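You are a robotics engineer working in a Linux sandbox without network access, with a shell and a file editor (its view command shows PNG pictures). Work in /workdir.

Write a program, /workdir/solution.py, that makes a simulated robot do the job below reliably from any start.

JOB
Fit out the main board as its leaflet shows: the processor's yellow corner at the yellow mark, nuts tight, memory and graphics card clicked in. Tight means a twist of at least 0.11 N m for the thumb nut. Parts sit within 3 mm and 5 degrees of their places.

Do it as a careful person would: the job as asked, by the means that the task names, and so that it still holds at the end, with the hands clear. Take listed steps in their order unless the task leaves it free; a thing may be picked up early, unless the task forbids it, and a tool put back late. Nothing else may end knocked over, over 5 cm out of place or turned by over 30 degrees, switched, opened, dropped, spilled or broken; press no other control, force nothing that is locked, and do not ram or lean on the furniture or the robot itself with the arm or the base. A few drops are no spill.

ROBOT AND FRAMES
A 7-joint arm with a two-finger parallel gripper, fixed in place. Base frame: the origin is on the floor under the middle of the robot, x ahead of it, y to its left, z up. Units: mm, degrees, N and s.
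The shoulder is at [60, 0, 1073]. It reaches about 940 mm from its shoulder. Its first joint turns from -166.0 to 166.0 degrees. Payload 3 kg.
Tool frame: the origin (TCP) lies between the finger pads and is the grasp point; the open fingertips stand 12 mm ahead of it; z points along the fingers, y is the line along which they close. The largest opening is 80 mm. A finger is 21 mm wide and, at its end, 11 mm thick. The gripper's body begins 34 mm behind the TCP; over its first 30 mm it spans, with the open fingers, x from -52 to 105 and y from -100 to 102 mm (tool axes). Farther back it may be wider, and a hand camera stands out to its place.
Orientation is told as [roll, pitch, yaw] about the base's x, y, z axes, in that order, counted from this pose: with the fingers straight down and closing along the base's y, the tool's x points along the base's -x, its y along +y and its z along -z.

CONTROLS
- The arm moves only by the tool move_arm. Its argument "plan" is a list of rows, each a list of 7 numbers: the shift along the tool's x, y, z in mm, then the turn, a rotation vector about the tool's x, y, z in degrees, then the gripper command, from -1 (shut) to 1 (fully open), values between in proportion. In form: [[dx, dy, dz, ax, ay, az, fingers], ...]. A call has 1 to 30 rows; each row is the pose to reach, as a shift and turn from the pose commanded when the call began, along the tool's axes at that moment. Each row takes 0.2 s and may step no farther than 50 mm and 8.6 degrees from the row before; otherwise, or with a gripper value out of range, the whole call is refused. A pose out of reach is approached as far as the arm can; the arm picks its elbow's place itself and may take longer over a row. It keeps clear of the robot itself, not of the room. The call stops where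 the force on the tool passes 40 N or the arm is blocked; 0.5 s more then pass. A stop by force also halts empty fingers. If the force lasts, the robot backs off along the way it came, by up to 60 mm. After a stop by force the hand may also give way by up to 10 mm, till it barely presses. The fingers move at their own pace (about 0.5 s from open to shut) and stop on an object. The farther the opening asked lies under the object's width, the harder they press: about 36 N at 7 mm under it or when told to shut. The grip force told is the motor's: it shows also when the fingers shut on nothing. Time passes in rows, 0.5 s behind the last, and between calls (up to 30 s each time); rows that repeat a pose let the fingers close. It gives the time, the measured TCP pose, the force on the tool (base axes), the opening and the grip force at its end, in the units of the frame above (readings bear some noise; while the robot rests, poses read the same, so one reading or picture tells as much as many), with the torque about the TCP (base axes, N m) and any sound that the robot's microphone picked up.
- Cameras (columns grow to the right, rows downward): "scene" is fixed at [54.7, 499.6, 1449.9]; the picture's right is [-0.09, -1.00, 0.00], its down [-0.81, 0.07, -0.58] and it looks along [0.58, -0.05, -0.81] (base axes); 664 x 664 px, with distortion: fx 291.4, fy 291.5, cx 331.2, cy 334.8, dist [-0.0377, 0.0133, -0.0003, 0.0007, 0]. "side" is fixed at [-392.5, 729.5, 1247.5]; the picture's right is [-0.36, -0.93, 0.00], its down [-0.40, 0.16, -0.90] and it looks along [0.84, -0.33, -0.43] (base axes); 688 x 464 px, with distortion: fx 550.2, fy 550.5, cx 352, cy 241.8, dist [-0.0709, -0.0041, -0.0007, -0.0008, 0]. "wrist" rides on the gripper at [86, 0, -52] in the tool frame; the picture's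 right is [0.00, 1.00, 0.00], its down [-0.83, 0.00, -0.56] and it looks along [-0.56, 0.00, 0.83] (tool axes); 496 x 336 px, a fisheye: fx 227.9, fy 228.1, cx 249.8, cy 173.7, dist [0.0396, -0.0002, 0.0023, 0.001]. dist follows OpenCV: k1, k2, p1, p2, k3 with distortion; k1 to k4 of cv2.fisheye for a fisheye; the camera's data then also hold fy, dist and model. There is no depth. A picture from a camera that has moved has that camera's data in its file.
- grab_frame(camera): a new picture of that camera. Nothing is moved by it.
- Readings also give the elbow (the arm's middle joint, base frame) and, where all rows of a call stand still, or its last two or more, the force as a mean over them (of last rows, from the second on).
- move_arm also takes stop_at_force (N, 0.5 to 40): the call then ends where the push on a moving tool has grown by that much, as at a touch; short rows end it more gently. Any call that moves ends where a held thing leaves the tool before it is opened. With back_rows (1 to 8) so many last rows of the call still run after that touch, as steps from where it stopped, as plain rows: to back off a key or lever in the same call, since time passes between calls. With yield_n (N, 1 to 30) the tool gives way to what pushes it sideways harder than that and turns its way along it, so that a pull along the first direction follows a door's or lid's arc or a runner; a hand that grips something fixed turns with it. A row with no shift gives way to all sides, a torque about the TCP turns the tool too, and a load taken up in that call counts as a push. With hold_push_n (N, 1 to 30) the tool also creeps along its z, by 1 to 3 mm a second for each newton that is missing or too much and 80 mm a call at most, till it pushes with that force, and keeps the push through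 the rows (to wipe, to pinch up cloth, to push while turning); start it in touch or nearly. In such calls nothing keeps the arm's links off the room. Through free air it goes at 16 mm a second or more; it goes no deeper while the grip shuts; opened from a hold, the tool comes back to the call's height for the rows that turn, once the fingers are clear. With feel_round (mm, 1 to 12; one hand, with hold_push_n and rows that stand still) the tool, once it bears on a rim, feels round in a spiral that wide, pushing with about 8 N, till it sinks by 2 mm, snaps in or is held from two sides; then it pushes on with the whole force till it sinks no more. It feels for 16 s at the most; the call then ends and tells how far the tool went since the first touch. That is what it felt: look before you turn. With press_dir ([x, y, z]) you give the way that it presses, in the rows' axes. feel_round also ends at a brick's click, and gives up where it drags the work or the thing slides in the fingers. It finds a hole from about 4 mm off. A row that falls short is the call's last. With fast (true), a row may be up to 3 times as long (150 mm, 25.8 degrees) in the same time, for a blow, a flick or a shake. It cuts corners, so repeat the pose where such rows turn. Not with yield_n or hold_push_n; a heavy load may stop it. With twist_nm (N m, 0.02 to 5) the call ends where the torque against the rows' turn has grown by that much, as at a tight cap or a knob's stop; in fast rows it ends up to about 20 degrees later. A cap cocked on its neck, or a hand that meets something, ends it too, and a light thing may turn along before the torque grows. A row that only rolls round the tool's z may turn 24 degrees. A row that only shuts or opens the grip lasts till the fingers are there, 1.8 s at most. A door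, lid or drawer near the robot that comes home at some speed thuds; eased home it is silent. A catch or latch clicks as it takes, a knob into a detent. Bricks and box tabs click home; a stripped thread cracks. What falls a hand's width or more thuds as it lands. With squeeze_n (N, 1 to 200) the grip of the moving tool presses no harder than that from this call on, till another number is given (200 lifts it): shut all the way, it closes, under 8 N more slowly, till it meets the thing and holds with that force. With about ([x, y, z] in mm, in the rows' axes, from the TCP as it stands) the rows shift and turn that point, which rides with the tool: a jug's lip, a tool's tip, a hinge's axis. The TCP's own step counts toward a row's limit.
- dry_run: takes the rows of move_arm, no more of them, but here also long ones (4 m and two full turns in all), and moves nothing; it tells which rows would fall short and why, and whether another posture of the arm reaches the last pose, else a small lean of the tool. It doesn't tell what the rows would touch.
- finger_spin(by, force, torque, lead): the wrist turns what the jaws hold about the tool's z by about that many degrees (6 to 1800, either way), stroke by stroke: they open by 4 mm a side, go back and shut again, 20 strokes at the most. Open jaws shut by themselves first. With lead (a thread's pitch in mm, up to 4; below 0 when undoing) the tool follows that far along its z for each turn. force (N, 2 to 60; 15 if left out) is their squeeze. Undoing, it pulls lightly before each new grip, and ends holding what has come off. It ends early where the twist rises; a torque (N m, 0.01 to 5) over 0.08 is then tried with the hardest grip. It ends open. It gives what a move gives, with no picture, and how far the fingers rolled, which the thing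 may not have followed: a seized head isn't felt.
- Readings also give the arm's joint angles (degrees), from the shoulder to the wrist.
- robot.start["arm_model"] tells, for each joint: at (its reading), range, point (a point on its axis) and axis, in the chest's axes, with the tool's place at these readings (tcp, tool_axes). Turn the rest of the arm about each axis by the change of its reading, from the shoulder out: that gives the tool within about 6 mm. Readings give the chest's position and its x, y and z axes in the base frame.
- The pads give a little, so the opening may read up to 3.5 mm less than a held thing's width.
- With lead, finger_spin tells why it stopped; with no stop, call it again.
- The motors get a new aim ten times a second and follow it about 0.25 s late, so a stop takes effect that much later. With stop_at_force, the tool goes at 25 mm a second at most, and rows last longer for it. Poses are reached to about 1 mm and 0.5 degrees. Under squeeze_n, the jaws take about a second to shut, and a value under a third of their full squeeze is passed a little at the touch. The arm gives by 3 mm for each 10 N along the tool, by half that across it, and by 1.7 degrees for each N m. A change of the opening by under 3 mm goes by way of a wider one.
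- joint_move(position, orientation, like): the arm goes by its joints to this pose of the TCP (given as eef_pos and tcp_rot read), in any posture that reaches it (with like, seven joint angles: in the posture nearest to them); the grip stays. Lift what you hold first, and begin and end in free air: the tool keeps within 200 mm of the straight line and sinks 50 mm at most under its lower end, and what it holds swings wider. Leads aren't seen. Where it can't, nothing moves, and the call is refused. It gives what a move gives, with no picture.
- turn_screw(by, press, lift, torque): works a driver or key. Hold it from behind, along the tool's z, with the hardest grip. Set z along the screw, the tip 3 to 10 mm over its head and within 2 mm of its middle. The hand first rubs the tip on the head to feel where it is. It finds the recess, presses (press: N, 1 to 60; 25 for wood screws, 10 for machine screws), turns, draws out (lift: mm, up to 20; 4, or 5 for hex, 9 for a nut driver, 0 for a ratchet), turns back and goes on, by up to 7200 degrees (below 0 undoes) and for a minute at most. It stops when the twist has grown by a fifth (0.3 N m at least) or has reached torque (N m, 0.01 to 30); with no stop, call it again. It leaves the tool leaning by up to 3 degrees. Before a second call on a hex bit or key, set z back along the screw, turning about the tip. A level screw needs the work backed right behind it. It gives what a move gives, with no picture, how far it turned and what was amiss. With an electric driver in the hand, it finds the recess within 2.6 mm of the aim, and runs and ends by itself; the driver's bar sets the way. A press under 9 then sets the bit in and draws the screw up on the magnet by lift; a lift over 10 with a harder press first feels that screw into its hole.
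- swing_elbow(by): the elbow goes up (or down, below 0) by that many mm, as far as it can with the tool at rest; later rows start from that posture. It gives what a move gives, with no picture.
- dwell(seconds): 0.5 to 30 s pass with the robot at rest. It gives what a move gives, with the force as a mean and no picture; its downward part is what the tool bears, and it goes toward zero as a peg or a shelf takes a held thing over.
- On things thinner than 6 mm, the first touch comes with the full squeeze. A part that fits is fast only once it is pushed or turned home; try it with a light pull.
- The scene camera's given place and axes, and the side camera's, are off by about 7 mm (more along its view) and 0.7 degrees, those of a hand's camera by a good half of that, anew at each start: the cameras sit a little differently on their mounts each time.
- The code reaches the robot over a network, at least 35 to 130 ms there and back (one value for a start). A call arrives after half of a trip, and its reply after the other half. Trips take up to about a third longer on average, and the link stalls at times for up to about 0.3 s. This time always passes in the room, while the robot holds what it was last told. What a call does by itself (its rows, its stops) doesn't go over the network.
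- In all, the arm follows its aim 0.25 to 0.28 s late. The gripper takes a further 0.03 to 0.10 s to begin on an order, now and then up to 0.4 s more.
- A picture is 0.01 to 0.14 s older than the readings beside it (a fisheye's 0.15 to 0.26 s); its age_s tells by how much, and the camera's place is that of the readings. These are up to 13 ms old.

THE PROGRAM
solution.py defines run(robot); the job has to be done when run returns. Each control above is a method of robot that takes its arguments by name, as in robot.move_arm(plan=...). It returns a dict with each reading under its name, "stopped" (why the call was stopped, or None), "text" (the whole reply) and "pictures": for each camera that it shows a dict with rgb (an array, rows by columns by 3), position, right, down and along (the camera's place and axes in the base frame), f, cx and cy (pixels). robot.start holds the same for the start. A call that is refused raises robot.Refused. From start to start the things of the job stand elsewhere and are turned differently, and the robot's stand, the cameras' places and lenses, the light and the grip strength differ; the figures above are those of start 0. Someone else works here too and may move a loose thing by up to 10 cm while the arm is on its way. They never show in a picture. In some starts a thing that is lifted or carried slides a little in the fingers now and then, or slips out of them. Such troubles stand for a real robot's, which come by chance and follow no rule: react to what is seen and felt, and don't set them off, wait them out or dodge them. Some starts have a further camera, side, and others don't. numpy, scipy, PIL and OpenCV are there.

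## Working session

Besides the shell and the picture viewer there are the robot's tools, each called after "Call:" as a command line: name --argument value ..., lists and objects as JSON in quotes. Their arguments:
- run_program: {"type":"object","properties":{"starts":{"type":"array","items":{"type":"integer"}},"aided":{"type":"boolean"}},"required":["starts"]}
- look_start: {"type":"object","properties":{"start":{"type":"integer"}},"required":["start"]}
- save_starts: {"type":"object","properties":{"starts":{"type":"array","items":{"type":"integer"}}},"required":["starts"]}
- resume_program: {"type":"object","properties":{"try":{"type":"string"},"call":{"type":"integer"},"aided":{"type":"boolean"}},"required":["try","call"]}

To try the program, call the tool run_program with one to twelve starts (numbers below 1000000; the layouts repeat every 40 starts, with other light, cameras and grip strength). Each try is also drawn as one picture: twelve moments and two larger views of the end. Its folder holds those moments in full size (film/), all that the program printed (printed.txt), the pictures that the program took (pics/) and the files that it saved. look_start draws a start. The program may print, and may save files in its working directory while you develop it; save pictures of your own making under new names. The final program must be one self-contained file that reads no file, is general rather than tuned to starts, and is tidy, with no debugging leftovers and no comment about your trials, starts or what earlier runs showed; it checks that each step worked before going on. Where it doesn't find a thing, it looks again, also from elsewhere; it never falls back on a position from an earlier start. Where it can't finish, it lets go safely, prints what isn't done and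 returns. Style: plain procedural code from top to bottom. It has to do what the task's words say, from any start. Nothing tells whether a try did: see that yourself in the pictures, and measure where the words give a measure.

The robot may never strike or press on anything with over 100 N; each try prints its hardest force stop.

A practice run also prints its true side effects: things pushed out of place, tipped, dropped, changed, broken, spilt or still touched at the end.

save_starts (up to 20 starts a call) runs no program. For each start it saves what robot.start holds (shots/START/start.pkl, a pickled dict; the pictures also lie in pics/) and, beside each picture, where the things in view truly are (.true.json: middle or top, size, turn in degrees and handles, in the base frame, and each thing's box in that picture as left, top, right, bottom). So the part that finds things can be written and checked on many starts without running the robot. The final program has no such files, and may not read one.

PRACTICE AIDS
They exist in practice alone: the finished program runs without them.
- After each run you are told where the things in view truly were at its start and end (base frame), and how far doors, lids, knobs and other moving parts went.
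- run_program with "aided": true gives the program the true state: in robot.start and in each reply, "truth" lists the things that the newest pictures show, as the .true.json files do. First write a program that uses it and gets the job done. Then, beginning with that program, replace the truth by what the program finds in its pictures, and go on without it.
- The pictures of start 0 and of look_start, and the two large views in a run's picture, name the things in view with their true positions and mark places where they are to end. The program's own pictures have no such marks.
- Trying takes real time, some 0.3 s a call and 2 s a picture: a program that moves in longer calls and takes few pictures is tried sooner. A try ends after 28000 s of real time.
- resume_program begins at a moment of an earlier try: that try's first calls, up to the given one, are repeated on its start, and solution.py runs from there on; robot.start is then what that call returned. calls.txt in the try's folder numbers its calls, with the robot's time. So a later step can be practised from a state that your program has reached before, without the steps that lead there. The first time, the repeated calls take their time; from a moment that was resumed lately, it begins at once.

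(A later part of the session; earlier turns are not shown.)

```bash
cd /workdir && ls && wc -l src/*.py && cat build.sh dev/lg.sh dev/t_card.py dev/tail_common.py
```

```text
__pycache__
build.sh
dev
pics
runs
shots
solution.py
src
start0
tab.py
   60 src/10_geometry.py
  311 src/20_vision.py
  174 src/30_models.py
   78 src/35_room.py
  185 src/40_motion.py
  246 src/50_find.py
  362 src/60_handle.py
   89 src/65_drag.py
   88 src/67_card.py
  251 src/70_fit.py
 1844 total
#!/bin/bash
# build.sh [tail files...]
cd /workdir; cat src/*.py "$@" > solution.py; python3 -m py_compile solution.py
#!/bin/bash
# lg.sh run_start [from-pattern count]
grep -v '^  #\|^held\|^board\|^aim' /workdir/runs/$1/log.txt | sed -e 's/ M \[[^]]*\]//' -e 's/stopped in row \([0-9]*\): the force on the tool changed by as much a*/TOUCH \1/' -e 's/the twist at the wrist rose to the torque asked for/TWIST/' -e "s/'fingers rolled'/rolled/" | cut -c1-190

STEPS = STEPS[:2] + STEPS[6:]
_survey = survey
def survey(needed=("processor", "water block", "graphics card"), first=()): _survey(needed, first)
_persist = persist
def persist(action, *arguments):
    for attempt in range(3):
        try:
            if attempt: recover()
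            return action(*arguments)
        except Trouble as trouble:
            debug("TROUBLE", trouble); brief(); last = trouble
    raise last
def true(name="graphics card"):
    for cam in ("scene", "side", "wrist"):
        try:
            for t in state["robot"].grab_frame(camera=cam)["truth"]:
                if t["name"] == name: debug("   TRUE", cam, {k: v for k, v in t.items() if k in ("centre", "yaw", "tilt")}); return
        except Exception as e: debug("no", cam, e)
_begin = begin
def begin(robot):
    _begin(robot)
    if abs(robot.start["eef_pos"][0] - 363) < 3: STEPS[:] = [STEPS[0], STEPS[1], STEPS[-1]]


# ======== development hooks
import pickle, time, traceback, glob, os
np.set_printoptions(suppress=True, precision=2, linewidth=200)
_print = print
_out = open("log.txt", "w", buffering=1)
def debug(*a, **k): _print(*a, file=_out)
def print(*a, **k):
    debug(*a)
    if str(a[0] if a else "").startswith(("Stopped", "Not ", "END")): _print(*a)
LOG = {"views": [], "marks": {}, "calls": 0}
_snap = snap
def snap():
    v = _snap()
    import inspect
    v["tag"] = "/".join(f.function for f in inspect.stack()[1:5][::-1]); v["n"] = len(LOG["views"]); v["time"] = state["reply"]["time"]
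    LOG["views"].append(dict(v, image=None, mount=state["mount"], board=state.get("board"), holder=state.get("holder"), held=dict(state["held"]) if state["held"] else None, fitted=list(state["fitted"])))
    print("  #%d t=%.0f"%(v["n"],v["time"]))
    return v
class Counted:
    def __init__(s, r): s.r = r; s.start = r.start; s.Refused = r.Refused
    def __getattr__(s, n):
        f = getattr(s.r, n)
        def g(*a, **k):
            LOG["calls"] += 1
            t = time.time(); r = f(*a, **k); c = LOG.setdefault("real", {}).setdefault(n, [0, 0]); c[0] += 1; c[1] += time.time() - t
            if r.get("heard"): print("   heard", r["heard"], "t", r.get("time"))
            return r
        return g
def plain(): return {k: v for k, v in state.items() if k not in ("robot",)}
def mark(name):
    import copy
    LOG["marks"][name] = (LOG["calls"], copy.deepcopy({k: (v if k != "reply" else {a: b for a, b in v.items() if a != "pictures"}) for k, v in plain().items()}))
    print("MARK", name, "call", LOG["calls"], "t", state["reply"]["time"])
def restore(robot, run, name):
    L = pickle.load(open(glob.glob(f"/workdir/runs/{run}*/log.pkl")[0], "rb"))
    LOG["calls"], s = L["marks"][name]
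    state.update(s); state["robot"] = Counted(robot)
def dump():
    LOG["state"] = {k: v for k, v in plain().items() if k != "reply"}
    pickle.dump(LOG, open("log.pkl", "wb"))
def P(T):
    return "(%.2f %.2f %.2f | yaw %.2f tilt %.2f)" % (*T[:3, 3], yaw_of(T), tilt_of(T))
def D(T): return "(%.2f %.2f %.2f | %.2f %.2f %.2f)" % (*T[:3, 3], *turn_of(T))
def brief(t=""):
    r = state["reply"]
    skip = ('stopped','text','time','eef_pos','tcp_rot','contact_force','mean force','moment','width','gripper_force','joint angles','elbow','chest position','chest axes','pictures','truth','stopped in row',"joints allow a turn about the tool's z of",'stops so far','arm_model')
    print(t, "t", r["time"], "F", r.get("mean force", r["contact_force"]), "M", r["moment"], "w", r["width"], r["gripper_force"], "|", (r["stopped"] or "")[:60], {k: str(v)[:200] for k, v in r.items() if k not in skip and not k.startswith('stopped')} or "")
def truth(name):
    out = {}
    for cam in ("scene", "side"):
        for t in state["robot"].grab_frame(camera=cam)["truth"]:
            if t["name"] == name: out[tuple(t["centre"])] = shift(*t["centre"]) @ spin(z=t["yaw"])
    return list(out.values())
_run = run
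def trial(robot): _run(Counted(robot))
T0 = time.time()
def run(robot):
    try: trial(robot)
    except Exception: traceback.print_exc(file=_out); _print("EXC", traceback.format_exc()[-300:])
    finally:
        print("END real %.0f cpu %.0f" % (time.time() - T0, time.process_time()), {k: (v[0], round(v[1])) for k, v in LOG.get("real", {}).items()}, "fitted", len(state.get("fitted", []))); dump()
```

```bash
cd /workdir && cat src/10_geometry.py src/20_vision.py src/30_models.py src/35_room.py
```

```text
import cv2
import numpy as np
from scipy.spatial.transform import Rotation

UP = np.array([0.0, 0.0, 1.0])
DOWNWARD = np.diag([-1.0, 1.0, -1.0, 1.0])  # the tool with tcp_rot = [0, 0, 0]


# ---------------------------------------------------------------- frames (4 x 4 matrices, mm and degrees)

def frame(at=(0, 0, 0), turn=(0, 0, 0)):
    """A frame from a place and a rotation vector."""
    result = np.eye(4)
    result[:3, :3] = Rotation.from_rotvec(np.array(turn, float), degrees=True).as_matrix()
    result[:3, 3] = at
    return result


def shift(x=0.0, y=0.0, z=0.0):
    return frame((x, y, z))


def spin(x=0.0, y=0.0, z=0.0):
    return frame(turn=(x, y, z))


def inverse(pose):
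    return np.linalg.inv(pose)


def carry(pose, points):
    """Points given in a frame, told in the frame's parent."""
    return np.asarray(points, float) @ pose[:3, :3].T + pose[:3, 3]


def turn_of(pose):
    return Rotation.from_matrix(pose[:3, :3]).as_rotvec(degrees=True)


def yaw_of(pose):
    return np.degrees(np.arctan2(-pose[0, 1], pose[1, 1]))


def tilt_of(pose):
    return np.degrees(np.arccos(np.clip(pose[2, 2], -1, 1)))


def wrap(angle):
    return (angle + 180.0) % 360.0 - 180.0


def unit(vectors):
    vectors = np.asarray(vectors, float)
    return vectors / np.maximum(np.linalg.norm(vectors, axis=-1, keepdims=True), 1e-9)


def gap(first, second):
    """Distance and angle between two frames."""
    step = inverse(first) @ second
    return np.linalg.norm(step[:3, 3]), np.linalg.norm(turn_of(step))


# ---------------------------------------------------------------- pictures

GAMMA = 2.2


def make_view(picture, tool=None, width=80.0):
    """A picture with its lens and its frame; a wrist picture also keeps the tool's frame and the opening."""
    told = np.eye(4)
    told[:3, :3] = Rotation.from_matrix(np.array([picture[k] for k in ("right", "down", "along")]).T).as_matrix()
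    told[:3, 3] = picture["position"]
    image = cv2.GaussianBlur(np.asarray(picture["rgb"], np.float32) ** GAMMA, (0, 0), 0.5) ** (1 / GAMMA)
    return {"image": image, "told": told, "tool": tool, "width": width,
            "focus": np.array([picture["f"], picture.get("fy", picture["f"])]),
            "middle": np.array([picture["cx"], picture["cy"]]),
            "dist": np.array(picture.get("dist", np.zeros(5)), float), "fisheye": picture.get("model") == "fisheye"}


def by_hue(view):
    """The view by its yellowness alone; in it, brass looks the same in light and shade."""
    image = view["image"]
    yellow = image[..., :2].min(2)
    return dict(view, image=130 * np.dstack([yellow, yellow, image[..., 2]]) / (image.mean(2, keepdims=True) + 15))


def camera_of(view):
    return view["told"] if view["tool"] is None else view["tool"] @ state["mount"]


def to_pixels(view, local):
    """Pixels of points given in the camera's frame."""
    k = view["dist"]
    if view["fisheye"]:
        radius = np.maximum(np.hypot(local[..., 0], local[..., 1]), 1e-9)
        angle = np.arctan2(radius, local[..., 2])
        a2 = angle ** 2
        flat = local[..., :2] * (angle * (1 + a2 * (k[0] + a2 * (k[1] + a2 * (k[2] + a2 * k[3])))) / radius)[..., None]
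    else:
        x, y = np.moveaxis(local[..., :2] / np.maximum(local[..., 2:], 1e-3), -1, 0)
        r2 = np.minimum(x * x + y * y, 4.0)
        gain = 1 + r2 * (k[0] + r2 * (k[1] + r2 * k[4]))
        flat = np.stack([x * gain + 2 * k[2] * x * y + k[3] * (r2 + 2 * x * x),
                         y * gain + 2 * k[3] * x * y + k[2] * (r2 + 2 * y * y)], -1)
    return flat * view["focus"] + view["middle"]


def project(view, points):
    return to_pixels(view, carry(inverse(camera_of(view)), points))


def colours_at(view, pixels):
    flat = pixels.reshape(-1, 2).astype(np.float32)
    padded = np.resize(flat, (len(flat) // 1000 + 1, 1000, 2))
    colours = cv2.remap(view["image"], padded, None, cv2.INTER_LINEAR, borderMode=cv2.BORDER_REPLICATE)
    return colours.reshape(-1, 3)[:len(flat)].reshape(*pixels.shape[:-1], 3)


def hidden_by(eye, points, boxes):
    """Which points lie behind one of the boxes (low and high corners), seen from the eye."""
    rays = points - eye
    rays = np.where(np.abs(rays) < 1e-9, 1e-9, rays)
    hidden = np.zeros(points.shape[:-1], bool)
    for low, high in boxes:
        near, far = (np.array(low) - eye) / rays, (np.array(high) - eye) / rays
        enter, leave = np.minimum(near, far).max(-1), np.maximum(near, far).min(-1)
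        hidden |= (enter < leave) & (enter < 1) & (leave > 0)
    return hidden


def finger_boxes(width, margin=0.0):
    """The fingers in the tool frame, at this opening."""
    boxes = []
    for inner, outer, top, tip in ((0, 12, -11, 12), (4, 20, -22, -8), (10, 27, -36, -18)):
        for side in (-1, 1):
            low, high = sorted((side * (width / 2 + inner), side * (width / 2 + outer)))
            boxes.append((np.array([-10.5, low, top]) - margin, np.array([10.5, high, tip]) + margin))
    return boxes


def in_sight(view, points):
    """Which points fall inside the picture and are neither behind the hand nor behind the view's screens."""
    camera = camera_of(view)
    local = carry(inverse(camera), points)
    pixels = to_pixels(view, local)
    size = np.array(view["image"].shape[1::-1])
    seen = (local[..., 2] > 5) & (pixels > 3).all(-1) & (pixels < size - 4).all(-1)
    if view["tool"] is not None:
        to_tool = inverse(view["tool"])
        seen &= np.linalg.norm(pixels - view["middle"], axis=-1) < 0.49 * size[0]
        boxes = finger_boxes(view["width"], 1.5) + [((-26, -102, -105), (26, 102, -32))]
        seen &= ~hidden_by(carry(to_tool, camera[:3, 3]), carry(to_tool, points), boxes)
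    for pose, boxes in view.get("screens", ()):
        seen &= ~hidden_by(carry(inverse(pose), camera[:3, 3]), carry(inverse(pose), points), boxes)
    return seen


# ---------------------------------------------------------------- outlines, and fitting them to pictures
# An outline is a table with a row for each edge point: its place, the edge's direction, the direction
# into the face, the face's normal, and the mix of red, green and blue that is higher inside than outside.

def edge(start, end, normal, mix, step=2.0, margin=0.8):
    """A straight edge with its face on the left, seen against the normal."""
    start, end = np.array(start, float), np.array(end, float)
    length = np.linalg.norm(end - start)
    along = (end - start) / length
    count = max(1, round((length - 2 * margin) / step))
    places = start + np.outer(margin + (np.arange(count) + 0.5) / count * (length - 2 * margin), along)
    return np.c_[places, np.tile(np.r_[along, np.cross(normal, along), normal, mix], (count, 1))]


def chain(corners, z, mix, steps, margin=0.8):
    """Edges of a level face, from corner to corner counterclockwise."""
    return np.vstack([edge((*a, z), (*b, z), UP, mix, step, margin) for a, b, step in zip(corners, corners[1:], steps)])


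def polygon(corners, z, mix, step=2.0):
    return chain([*corners, corners[0]], z, mix, [step] * len(corners))


def rectangle(x0, x1, y0, y1, z, mix, step=2.0):
    return polygon([(x0, y0), (x1, y0), (x1, y1), (x0, y1)], z, mix, step)


def disc(x, y, z, radius, mix, count=12):
    angle = np.arange(count) * 2 * np.pi / count
    out = np.c_[np.cos(angle), np.sin(angle), np.zeros(count)]
    return np.c_[out * radius + (x, y, z), np.cross(UP, out), -out, np.tile(np.r_[UP, mix], (count, 1))]


def box_contour(eye, low, high, mix, step=3.0):
    """The edges that bound a box as the eye sees it."""
    low, high = np.array(low, float), np.array(high, float)
    middle, half, axes = (low + high) / 2, (high - low) / 2, np.eye(3)
    rows = []
    for normal in (*axes, *-axes):
        for side in (*axes, *-axes):
            if normal @ side == 0 and (eye - middle) @ normal > half @ abs(normal) \
                    and (eye - middle) @ side <= half @ abs(side):
                along = np.cross(normal, side)
                part = edge(middle + half * (normal + side - along), middle + half * (normal + side + along),
                            normal, mix, step)
                sight = unit(eye - part[:, :3])
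                part[:, 6:9], part[:, 9:12] = unit(np.cross(sight, along)), sight
                rows.append(part)
    return np.vstack(rows)


def drum_contour(eye, radius, bottom, top, mix, count=16):
    """The edges that bound an upright cylinder as the eye sees it."""
    rims = [disc(0, 0, z, radius, mix, count) for z in (bottom, top)]
    facing = ((rims[0][:, :2] - eye[:2]) * rims[0][:, 6:8]).sum(1) > 0
    rows = [rims[0][facing != (eye[2] < bottom)], rims[1][facing != (eye[2] > top)]]
    if not facing.any():
        rows = [rims[int(eye[2] > top)]]
    else:
        swing = np.degrees(np.arccos(min(radius / np.hypot(*eye[:2]), 1)))
        for side in (-1, 1):
            out = carry(spin(z=side * swing), unit(eye * (1, 1, 0)))
            rows.append(edge(radius * out + bottom * UP, radius * out + top * UP, np.cross(out, UP), mix))
            rows[-1][:, 6:9] = -out
    rows = np.vstack(rows)
    rows[:, 9:12] = unit(eye - rows[:, :3])
    inward = unit(np.cross(rows[:, 9:12], rows[:, 3:6]))
    rows[:, 6:9] = inward * np.sign((inward * ((bottom + top) / 2 * UP - rows[:, :3])).sum(1, keepdims=True))
    return rows


def behind_drum(eye, points, radius, bottom, top):
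    """Which points have an upright cylinder on their line of sight, before or behind them."""
    line = points[:, None] + np.linspace(-40, 40, 161)[:, None] * unit(eye - points)[:, None]
    return ((np.hypot(line[..., 0], line[..., 1]) < radius) & (line[..., 2] > bottom) & (line[..., 2] < top)).any(1)


def placed(pose, outline):
    """An outline moved by a frame."""
    turned = (outline[:, 3:12].reshape(-1, 3, 3) @ pose[:3, :3].T).reshape(-1, 9)
    return np.c_[carry(pose, outline[:, :3]), turned, outline[:, 12:]]


def half_light(view, pixels, along, across):
    """Edge pixels moved across their edges to where the light is half the one side's and half the other's."""
    for _ in range(2):
        line = pixels[:, None] + np.linspace(-2.2, 2.2, 9)[:, None] * across[:, None]
        light = sum(colours_at(view, line + k * along[:, None]) ** GAMMA for k in (-0.7, 0.7))
        light -= light[:, :1]
        blend = np.clip((light * light[:, -1:]).sum(2) / ((light[:, -1:] ** 2).sum(2) + 1), 0, 1)
        pixels = pixels + np.clip(2.2 - 0.55 * (blend.sum(1, keepdims=True) - 0.5), -0.8, 0.8) * across
    return pixels


def match_edges(view, outline, pose, reach):
    """For each edge point in sight: the nearest fitting edge in the picture, within reach pixels."""
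    eye = carry(inverse(pose), camera_of(view)[:3, 3])
    rows = outline(eye) if callable(outline) else outline
    rows = rows[(unit(eye - rows[:, :3]) * rows[:, 9:12]).sum(1) > 0.12]
    rows = rows[in_sight(view, carry(pose, rows[:, :3]))]
    pixels, ahead, inside = (project(view, carry(pose, rows[:, :3] + d))
                             for d in (0, 0.2 * rows[:, 3:6], 0.2 * rows[:, 6:9]))
    along = unit(ahead - pixels)
    across = along[:, ::-1] * (1, -1)
    across *= np.sign((across * (inside - pixels)).sum(1, keepdims=True))
    steps = np.arange(-reach - 1, reach + 1.01, 0.5)
    line = pixels[:, None] + steps[:, None] * across[:, None]
    colours = sum(colours_at(view, line + k * along[:, None]) for k in (-0.7, 0.7)) / 2
    level = (colours * rows[:, None, 12:15]).sum(2)
    rise = level[:, 3:] - level[:, :-3]
    steps = (steps[3:] + steps[:-3]) / 2
    left, peak, right = rise[:, :-2], rise[:, 1:-1], rise[:, 2:]
    merit = np.where((peak >= left) & (peak > right), peak, 0) * np.exp(-0.5 * (steps[1:-1] / reach) ** 2)
    best = np.arange(len(rows)), merit.argmax(1)
    left, peak, right = left[best], peak[best], right[best]
    offset = steps[1:-1][best[1]] + 0.25 * (right - left) / np.maximum(2 * peak - left - right, 1e-3)
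    weight = np.clip((peak / (colours.mean((1, 2)) + 30) - 0.025) / 0.08, 0, 1) * (merit[best] > 0)
    goal = half_light(view.get("plain", view), pixels + np.clip(offset, -reach, reach)[:, None] * across, along, across)
    return {"rows": rows, "across": across, "goal": goal, "weight": weight}


def misses(views, matches, pose, mount):
    """How many pixels each edge point lies off its match."""
    return np.concatenate([
        ((to_pixels(view, carry(inverse(view["tool"] @ mount) @ pose, match["rows"][:, :3])) - match["goal"])
         * match["across"]).sum(1) for view, match in zip(views, matches)])


def fit(outline, guess, views, slack, reaches=(6, 4, 3, 2, 2), mount_slack=(0,) * 6, axes=None):
    """Moves the outline from the guess till it lies on the wrist pictures' edges.

    slack tells how far the guess may be off along and about the axes; mount_slack does so for the camera's
    mount, which is then corrected too. Returns the pose and the share of the edge points that were found.
    """
    pivot = shift(*guess[:3, 3]) if axes is None else axes
    spread = np.array([*slack, *mount_slack], float)
    free = np.flatnonzero(spread)
    values, mount = np.zeros(12), state["mount"]

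    def frames(v):
        return pivot @ frame(v[:3], v[3:6]) @ inverse(pivot) @ guess, mount @ frame(v[6:9], v[9:])

    for reach in reaches:
        matches = [match_edges(view, outline, frames(values)[0], reach) for view in views]
        weight = np.concatenate([match["weight"] for match in matches])
        if len(weight) < 6:
            return guess, 0.0
        miss = misses(views, matches, *frames(values))
        slope = np.array([misses(views, matches, *frames(values + 0.01 * np.eye(12)[i])) - miss
                          for i in free]).T / 0.01
        step, prior = np.zeros(len(free)), 1 / spread[free] ** 2
        for scale in reach * np.array([0.6, 0.4, 0.25, 0.2, 0.2]):
            trust = weight / (1 + ((miss + slope @ step) / scale) ** 2) ** 2
            step = -np.linalg.solve(slope.T @ (slope * trust[:, None]) + np.diag(prior),
                                    slope.T @ (trust * miss) + prior * values[free])
        values[free] += step
        pose, state["mount"] = frames(values)
    return pose, float(np.mean(weight * np.exp(-0.5 * ((miss + slope @ step) / 0.7) ** 2)))


def search(outline, middle, span, step, turns, view, probe, keep=5):
    """Of the turns on a level grid round a place: the poses at which the outline best parts inside from outside."""
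    offsets = np.arange(-span, span + 0.01, step)
    places = np.array([(x, y, 0) for x in offsets for y in offsets]) + middle
    camera, merits, drawn_for = camera_of(view), [], np.zeros(3)
    for turn in turns:
        eye = carry(inverse(turn), camera[:3, 3] - middle)
        if unit(eye) @ unit(drawn_for) < 0.985:
            rows, drawn_for = outline(eye) if callable(outline) else outline, eye
            rows = rows[np.linspace(0, len(rows) - 1, min(len(rows), 110)).astype(int)]
        probes = carry(turn, rows[:, :3] + probe * np.array([1, -1])[:, None, None] * rows[:, 6:9])
< truncated lines 329-345 >
...utline, guesses, views, slack, **options):
    return max((fit(outline, guess, views, slack, **options) for guess in guesses), key=lambda found: found[1])


def plan_picture(view, middle, span, step):
    """The level plane round a place as the view shows it: the grid's points and their colours, black if unseen."""
    offsets = np.arange(-span, span + 0.01, step)
    points = np.stack([*np.meshgrid(offsets, offsets, indexing="ij"), np.zeros((len(offsets),) * 2)], -1) + middle
    return points, colours_at(view, project(view, points)) * in_sight(view, points)[..., None]


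def tint(colours, mix):
    """How strongly the colours hold a mix, whatever their brightness."""
    return colours @ np.array(mix, np.float32) / (colours.mean(-1) + 15)


def patches(view, middle, span, mix, least, size, count=3):
    """Middles of the patches, about size mm wide, whose tint passes the least; the plainest first."""
    step = max(size / 12, span / 200)
    points, colours = plan_picture(view, middle, span, step)
    mask = np.clip((tint(colours, mix) - least) / 0.1 + 0.5, 0, 1).astype(np.float32)
    inner, outer = (cv2.GaussianBlur(mask, (0, 0), k * size / step, borderType=cv2.BORDER_CONSTANT) for k in (0.33, 0.8))
    fill, found = inner - 0.8 * outer, []
    while len(found) < count and fill.max() > 0.08:
        found.append(points[np.unravel_index(fill.argmax(), fill.shape)])
        fill[np.linalg.norm(points - found[-1], axis=-1) < size] = 0
    return found


# ---------------------------------------------------------------- the things' shapes (mm)

BRIGHT, DARK = (0.4, 0.3, 0.3), (-0.4, -0.3, -0.3)
NOT_GREEN, GREEN = (1, 0, 0), (-0.7, 1, -0.3)
YELLOW, RED, BLUE, PINK = (0.6, 0.4, -1), (1, -0.7, -0.3), (-1, 0.3, 0.7), (0.9, -1.5, 0.6)
GOLD, BRASS, SILVER = (0.35, 0.2, -1), (0.08, 0.92, -1), (-0.2, 0.4, 0.8)

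TABLE_Z = 740.0


def block_of(x, y, half_x, half_y, bottom, top):
    """A box as its low and high corners."""
    return np.array([x - half_x, y - half_y, bottom], float), np.array([x + half_x, y + half_y, top], float)


# Main board: origin in the middle of its green face, x toward the port block, y toward the graphics slot.
BOARD_Z = TABLE_Z + 27.4
STUDS = [(-39, -63), (39, 15), (39, -63), (-39, 15)]
SLOTS_X = (-69, 69)
LOOKALIKES = {"memory stick": [(x, -92.4, 11) for x in SLOTS_X],  # the red latches; the yellow mark and the gold rings
              "processor": [(-28.5, -52.6, 0), *[(x, y, 2) for x in (-96, 96) for y in (-96, 96)]]}


def board_outline():
    guide = np.vstack([edge((23.55, 12, 5.9), (23.55, 23.55, 5.9), UP, NOT_GREEN),
                       edge((23.55, 23.55, 5.9), (12, 23.55, 5.9), UP, NOT_GREEN),
                       edge((20.3, 20.3, 5.9), (20.3, 12, 5.9), UP, BRIGHT),
                       edge((12, 20.3, 5.9), (20.3, 20.3, 5.9), UP, BRIGHT)])
    return np.vstack([
        polygon([(-35.1, -49.5), (-25.3, -58.9), (-25.3, -49.5)], 0.2, YELLOW),
        disc(0, 36, 3.9, 9.6, NOT_GREEN, 24),
        rectangle(-36.9, 60.9, 61.4, 70.5, 10.45, NOT_GREEN, 4),
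        rectangle(-50, 50, -89.35, -86.75, 10.8, BRIGHT, 8),
        *[placed(shift(0, -24) @ spin(z=yaw), guide) for yaw in (0, 90, 180, 270)],
        *[disc(x, -80.9, 5.45, 2.5, BRIGHT, 6) for x in range(-27, 28, 9)],
        *[disc(x, y, 10.75, 5.3, NOT_GREEN) for x, y in STUDS],
        *[disc(x, y, 1.75, 2.3, YELLOW, 6) for x in (-96, 96) for y in (-96, 96)],
        *[rectangle(x - 4.3, x + 4.3, -96.85, -87.95, 13.1, RED) for x in SLOTS_X],
        *[rectangle(x - 4.3, x + 4.3, 39.9, 48.85, 13.1, NOT_GREEN) for x in SLOTS_X]])


BOARD = board_outline()
BOARD_BOXES = [block_of(0, 0, 112.5, 112.5, -27, -0.5), block_of(95.5, -29, 8.5, 59, 0, 19.5),
               block_of(-94.5, -42.5, 5.5, 26.5, 0, 12), block_of(0, -92.5, 50, 5.5, 0, 10),
               block_of(10, 91, 60, 5.5, 0, 11.7), block_of(12, 66, 48, 4, 0, 9.5),
               block_of(0, -81, 30, 3, 0, 5.5), block_of(0, 36, 8, 8, 0, 4), block_of(0, -24, 20, 20, 0, 3),
               *[block_of(x, y - 24, 4, 4, 0, 6) for x in (-20, 20) for y in (-20, 20)],
               *[block_of(x, -24, 4, 72, 0, 8) for x in SLOTS_X],
               *[block_of(x, y, 4.3, 4.5, 0, 13) for x in SLOTS_X for y in (-92.4, 44.4)],
               *[block_of(x, y, half, half, 0, top) for x, y in STUDS for half, top in ((4.5, 11), (1.5, 23))]]

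# Parts holder: origin in the middle of its pink face, y away from the robot.
HOLDER_Z = TABLE_Z + 9
HOLDER = np.vstack([placed(spin(z=yaw), edge((15 - half, -other, 0), (half - 15, -other, 0), UP, PINK, 6))
                    for yaw, half, other in ((0, 122.4, 160), (90, 160, 122.4), (180, 122.4, 160), (270, 160, 122.4))])
PEDESTAL = (59.3, -120.3)
HOLDER_BOXES = [block_of(0, 0, 122.5, 160, -9, 0), block_of(*PEDESTAL, 15, 15, 0, 9), block_of(45, 0, 20, 20, 0, 6),
                *[block_of(x, -128, 2, 2, 0, 8) for x in (7, -30, -67, -104)],
                *[block_of(x, y, 10.5, 8.5, 0, 15) for x in (-97.5, -47.5) for y in (-51, 39)],
                *[block_of(x, y, 10, 4, 0, 30) for x in (-52, 50) for y in (94, 141)], block_of(0, 121.5, 72, 11.5, 0, 11)]
CARD_HOME = (1, 117.8, 56.4)


# The parts have their origins in their middles, and their axes as they lie on the board.

def processor_outline(eye):
    return np.vstack([polygon([(-18.2, -18.2), (-3.3, -18.2), (-18.2, -3.3)], 2.6, YELLOW, 1.5),
                      rectangle(-19.3, 19.3, -19.3, 19.3, 2.0, SILVER, 3)])


def cooler_outline(eye):
    arm = np.vstack([disc(55.2, 0, -6.55, 2.65, DARK, 8), np.roll(disc(55.2, 0, -6.55, 7.45, SILVER, 14), 3, 0)[:7],
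                     edge((38, -7.45, -6.55), (55, -7.45, -6.55), UP, SILVER, 3),
                     edge((55, 7.45, -6.55), (38, 7.45, -6.55), UP, SILVER, 3)])
    arms = np.vstack([placed(spin(z=yaw), arm) for yaw in (45, 135, 225, 315)])
    side = np.vstack([edge((22.05, -16, 9.5), (22.05, 16, 9.5), UP, BLUE, 4), disc(17.5, 17.5, 9.9, 1.7, NOT_GREEN, 6)])
    return np.vstack([arms[~hidden_by(eye, arms[:, :3], [block_of(0, 0, 25, 25, -6, 9)])],
                      *[placed(spin(z=yaw), side) for yaw in (0, 90, 180, 270)],
                      *[disc(x, 0, 12.3, 8.15, NOT_GREEN, 20) for x in (-10.5, 10.5)],
                      *[disc(x, 0, 12.3, 2.65, DARK, 8) for x in (-10.5, 10.5)]])


def nut_outline(eye):
    head, neck = drum_contour(eye, 7.9, 1.1, 13, GOLD, 24), drum_contour(eye, 5.05, -12.8, 1.1, GOLD)
    return np.vstack([head[~behind_drum(eye, head[:, :3], 5.5, -13, -1)],
                      neck[~behind_drum(eye, neck[:, :3], 8.5, 0.5, 13)]])


def stick_face(side):
    """A frame in a memory stick: x along it, y toward its top, z out of the face on that side."""
    return spin(y=90 * side) @ spin(z=90 * side)


def memory_outline(eye):
    side = 1 if eye[0] > 0 else -1
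    cap = box_contour(eye, (-3.48, -61.1, 15.2), (3.48, -42.1, 20.5), RED, 1.2)
    cap[cap[:, 2] < 15.3, 0] = 3.48 * side
    if abs(unit(eye)[0]) < 0.62:
        return np.vstack([cap, chain([(3.47, -42), (3.47, 61.1), (-3.47, 61.1), (-3.47, -42)], 20.5, SILVER, (4, 1, 4))])
    bar = box_contour(eye, (-3.48, -42, 15.2), (3.48, 61.1, 20.5), SILVER, 6)
    face = np.vstack([chain([(-61.2, 9), (-61.2, -13.6), (61.2, -13.6), (61.2, 9)], 3.4, BRIGHT, (4, 7, 4)),
                      chain([(-66.2, -16.5), (-66.2, -20.1), (66.2, -20.1), (66.2, -16.5)], 0.65, GOLD, (2, 7, 2))])
    return np.vstack([cap[::2], bar[bar[:, 2] > 17], placed(stick_face(side), face)])


def card_outline(eye):
    stripes = [polygon([(x, -30), (x + 5.5, -30), (x + 25.55, 33.1), (x + 20.05, 33.1)], 0, BLUE, 7)
               for x in (-71.3, -61.35, -51.4)]
    plate = np.vstack([*stripes, rectangle(-84.15, 79.9, -43, 45.95, 0, BRIGHT, 10)])
    rows = [placed(shift(y=-18.4) @ spin(x=90), plate)]
    for x, top, left, right in ((-66.3, 5.1, -5.2, 1.7), (-59.6, 5.1, 1.7, -2), (-47.1, 5.7, 2.8, -3.5),
                                (-37.85, 5.7, 3.1, -4.5), (-18.6, 5.7, 3.1, 2.5)):  # the stems of the maker's name
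        rows += [chain([(x + 1.1, right), (x + 1.1, top), (x - 1.1, top), (x - 1.1, left)], 50.05, BRIGHT, (2, 2, 2), 0.4),
                 chain([(x - 1.1, -5.2), (x + 1.1, -5.2)], 50.05, BRIGHT, (2,))]
    rim = chain([(80, 15.35), (-84.1, 15.35), (-84.1, -15.35), (80, -15.35)], 46.8, DARK, (6.5, 4, 6.5))
    rim[:, 9:12] = unit(eye - rim[:, :3])
    rim[:, 6:9] = unit(np.cross(rim[:, 9:12], rim[:, 3:6]))
    rim[:, :3] -= 3 * rim[:, 6:9]  # the cover's edges are rounded
    rows.append(rim[rim[:, 8] < 0.05])
    if eye[0] > 75:  # the bracket's top
        rows.append(chain([(84.7, 18.2), (83.25, 18.2), (83.25, -18.2), (84.7, -18.2)], 56.7, BRIGHT, (2, 2.5, 2), 0.4))
    if eye[0] > 88:  # its ports
        rows += [placed(shift(84.55) @ spin(y=90), rectangle(z, z + 16, -12.55, -6.3, 0, DARK, 4)) for z in (-32.5, -7.9)]
    return np.vstack(rows)


def tipped(angle, height, yaw_step):
    return [(frame(turn=angle * np.array(axis)), height, yaw_step) for axis in ((1, 0, 0), (-1, 0, 0), (0, 1, 0), (0, -1, 0))]


# For each part: its outline and boxes; the coloured spot that gives it away (place, mix, least tint, size);
# the ways it rests (turn, height of its middle, step between the yaws tried) and how far such a pose may be off;
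# the ways it may lie after a fall; and the places that the holder has for it.
PARTS = {
    "processor": {
        "outline": processor_outline, "boxes": [block_of(0, 0, 20, 20, -2, 2)],
        "spot": ((-13.2, -13.2, 2.6), GOLD, 0.14, 10), "rests": [(spin(), 7, 6)], "slack": (5, 5, 5, 1, 1, 5),
        "falls": [(spin(), 16, 6), *tipped(18, 9, 6)], "homes": [(*PEDESTAL, 11)]},
    "water block": {
        "outline": cooler_outline,
        "boxes": [block_of(0, 0, 25, 25, -12, 10),
                  *[block_of(x * k, y * k, 7, 7, -9, -7) for x in (-1, 1) for y in (-1, 1) for k in (30, 39)]],
        "spot": ((0, 0, 10), BLUE, 0.12, 44), "rests": [(spin(), 16, 6)], "slack": (6, 6, 6, 6, 6, 6),
        "falls": [(spin(), 30, 6), *tipped(18, 24, 6)], "homes": [(45, 0, 18)]},
    "thumb nut": {
        "outline": nut_outline, "boxes": [block_of(0, 0, 7, 7, 1, 13), block_of(0, 0, 4.5, 4.5, -13, 1)],
        "spot": ((0, 0, 3), BRASS, 0.42, 20),
        "rests": [(spin(), 13, 360), (spin(x=180), 13, 360), (spin(x=90), 8, 20)], "slack": (4, 4, 0.5, 0.5, 0.5, 10),
        "falls": [(spin(x=tilt), height, 20) for tilt, height in ((30, 14), (65, 12), (90, 16), (115, 11))], "homes": []},
    "memory stick": {
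        "outline": memory_outline, "boxes": [block_of(0, 0, 3.3, 66.5, -20.5, 20.5)],
        "spot": ((0, -51.7, 18), PINK, 0.62, 14), "rests": [(spin(), 20.5, 2)], "slack": (4, 4, 0.7, 0.3, 0.3, 4),
        "falls": [(spin(), 32, 3), *[(spin(x=pitch) @ spin(y=side * tilt), height, 3) for side in (-1, 1)
                                     for pitch, tilt, height in ((0, 90, 4), (0, 90, 19), (0, 60, 13), (0, 30, 20),
                                                                 (13, 85, 17), (-13, 85, 17))]],
        "homes": [(-47.5, -5, 20.5), (-97.5, -5, 20.5)]},
    "graphics card": {
        "outline": card_outline,
        "boxes": [block_of(0, 0, 85, 18.5, -45, 50), block_of(84, 0, 1, 18.5, 50, 57), block_of(0, -14, 45, 1, -56, -45)],
        "spot": ((-47, -18.5, 4), BLUE, 0.12, 34), "rests": [(spin(), 56, 4)], "slack": (8, 8, 2, 2, 1, 5),
        "falls": [(spin(x=-tilt), height, 4) for tilt, height in
                  ((0, 66), (-25, 57), (20, 51), (45, 46), (60, 39), (75, 30), (90, 18.5))],
        "homes": [CARD_HOME]},
}
FALLEN_SLACK = (8, 8, 8, 12, 12, 8)

# The leaflet's steps: each part and its place on the board.
STEPS = [("processor", shift(0, -24, 5.4)),
         ("water block", shift(0, -24, 19.4)),
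         *[("thumb nut", shift(x, y, 25.9)) for x, y in STUDS],
         *[("memory stick", shift(x, -24, 22.9)) for x in SLOTS_X],
         ("graphics card", shift(12, 80, 58.5))]


# ---------------------------------------------------------------- keeping clear of things

def box_points(boxes, step):
    """Points that fill the boxes."""
    grids = [np.meshgrid(*[np.linspace(a, b, int(np.ceil((b - a) / step)) + 1) for a, b in zip(low, high)])
             for low, high in boxes]
    return np.vstack([np.stack(grid, -1).reshape(-1, 3) for grid in grids])


HAND_BOXES = [block_of(0, 0, 26, 102, -46, -34), block_of(0, 0, 32, 102, -110, -46), block_of(0, 0, 50, 50, -220, -110),
              block_of(70, 0, 44, 15, -90, -42), block_of(-41, 0, 11, 15, -90, -44)]
HAND_POINTS = box_points(HAND_BOXES, 14)


def hand_points(opening):
    """Points of the hand in the tool frame."""
    return np.vstack([HAND_POINTS, box_points(finger_boxes(opening), 6)])


def moving_points():
    """Points of the hand as it is now, and of what it holds."""
    held, points = state["held"], hand_points(state["width"])
    return np.vstack([points, carry(held["pose"], box_points(PARTS[held["kind"]]["boxes"], 10))]) if held else points


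def fitted_things():
    return [(state["board"] @ place, PARTS[kind]["boxes"]) for kind, place in state["fitted"]]


def loose_things(parts):
    return [(part["pose"], PARTS[part["kind"]]["boxes"]) for part in parts]


def obstacles(but=None):
    """The known things as frames with their boxes."""
    things = [(np.eye(4), [block_of(0, 0, 2000, 2000, TABLE_Z - 200, TABLE_Z)])]
    things += [(state[name], boxes) for name, boxes in (("board", BOARD_BOXES), ("holder", HOLDER_BOXES)) if name in state]
    return things + loose_things(part for part in state["loose"] if part is not but) + fitted_things()


def clearance(points, things):
    """The least distance from the points to the things, up to 30 mm."""
    least = 30.0
    for pose, boxes in things:
        local = carry(inverse(pose), points)
        low, high = np.min([box[0] for box in boxes], 0) - least, np.max([box[1] for box in boxes], 0) + least
        local = local[((local > low) & (local < high)).all(1)]
        for low, high in boxes if len(local) else ():
            beyond = np.maximum(low - local, local - high)
            least = min(least, (np.linalg.norm(np.maximum(beyond, 0), axis=1) + np.minimum(beyond.max(1), 0)).min())
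    return least


def room_along(poses, points, things):
    return clearance(np.vstack([carry(pose, points) for pose in poses]), things)


def lies_on(name, half_x, half_y, place):
    return (np.abs(carry(inverse(state[name]), place)[:2]) < (half_x, half_y)).all()


def on_holder(place):
    return lies_on("holder", 122.5, 160, place)


def on_board(place):
    return lies_on("board", 112.5, 112.5, place)


def ground_under(place):
    """The height of the face that a thing at this place would rest on."""
    if on_board(place):
        return BOARD_Z
    spot = carry(inverse(state["holder"]), place)[:2]
    tops = [high[2] for low, high in HOLDER_BOXES[:3] if (spot > low[:2]).all() and (spot < high[:2]).all()]
    return HOLDER_Z + max(tops) if tops else TABLE_Z
```

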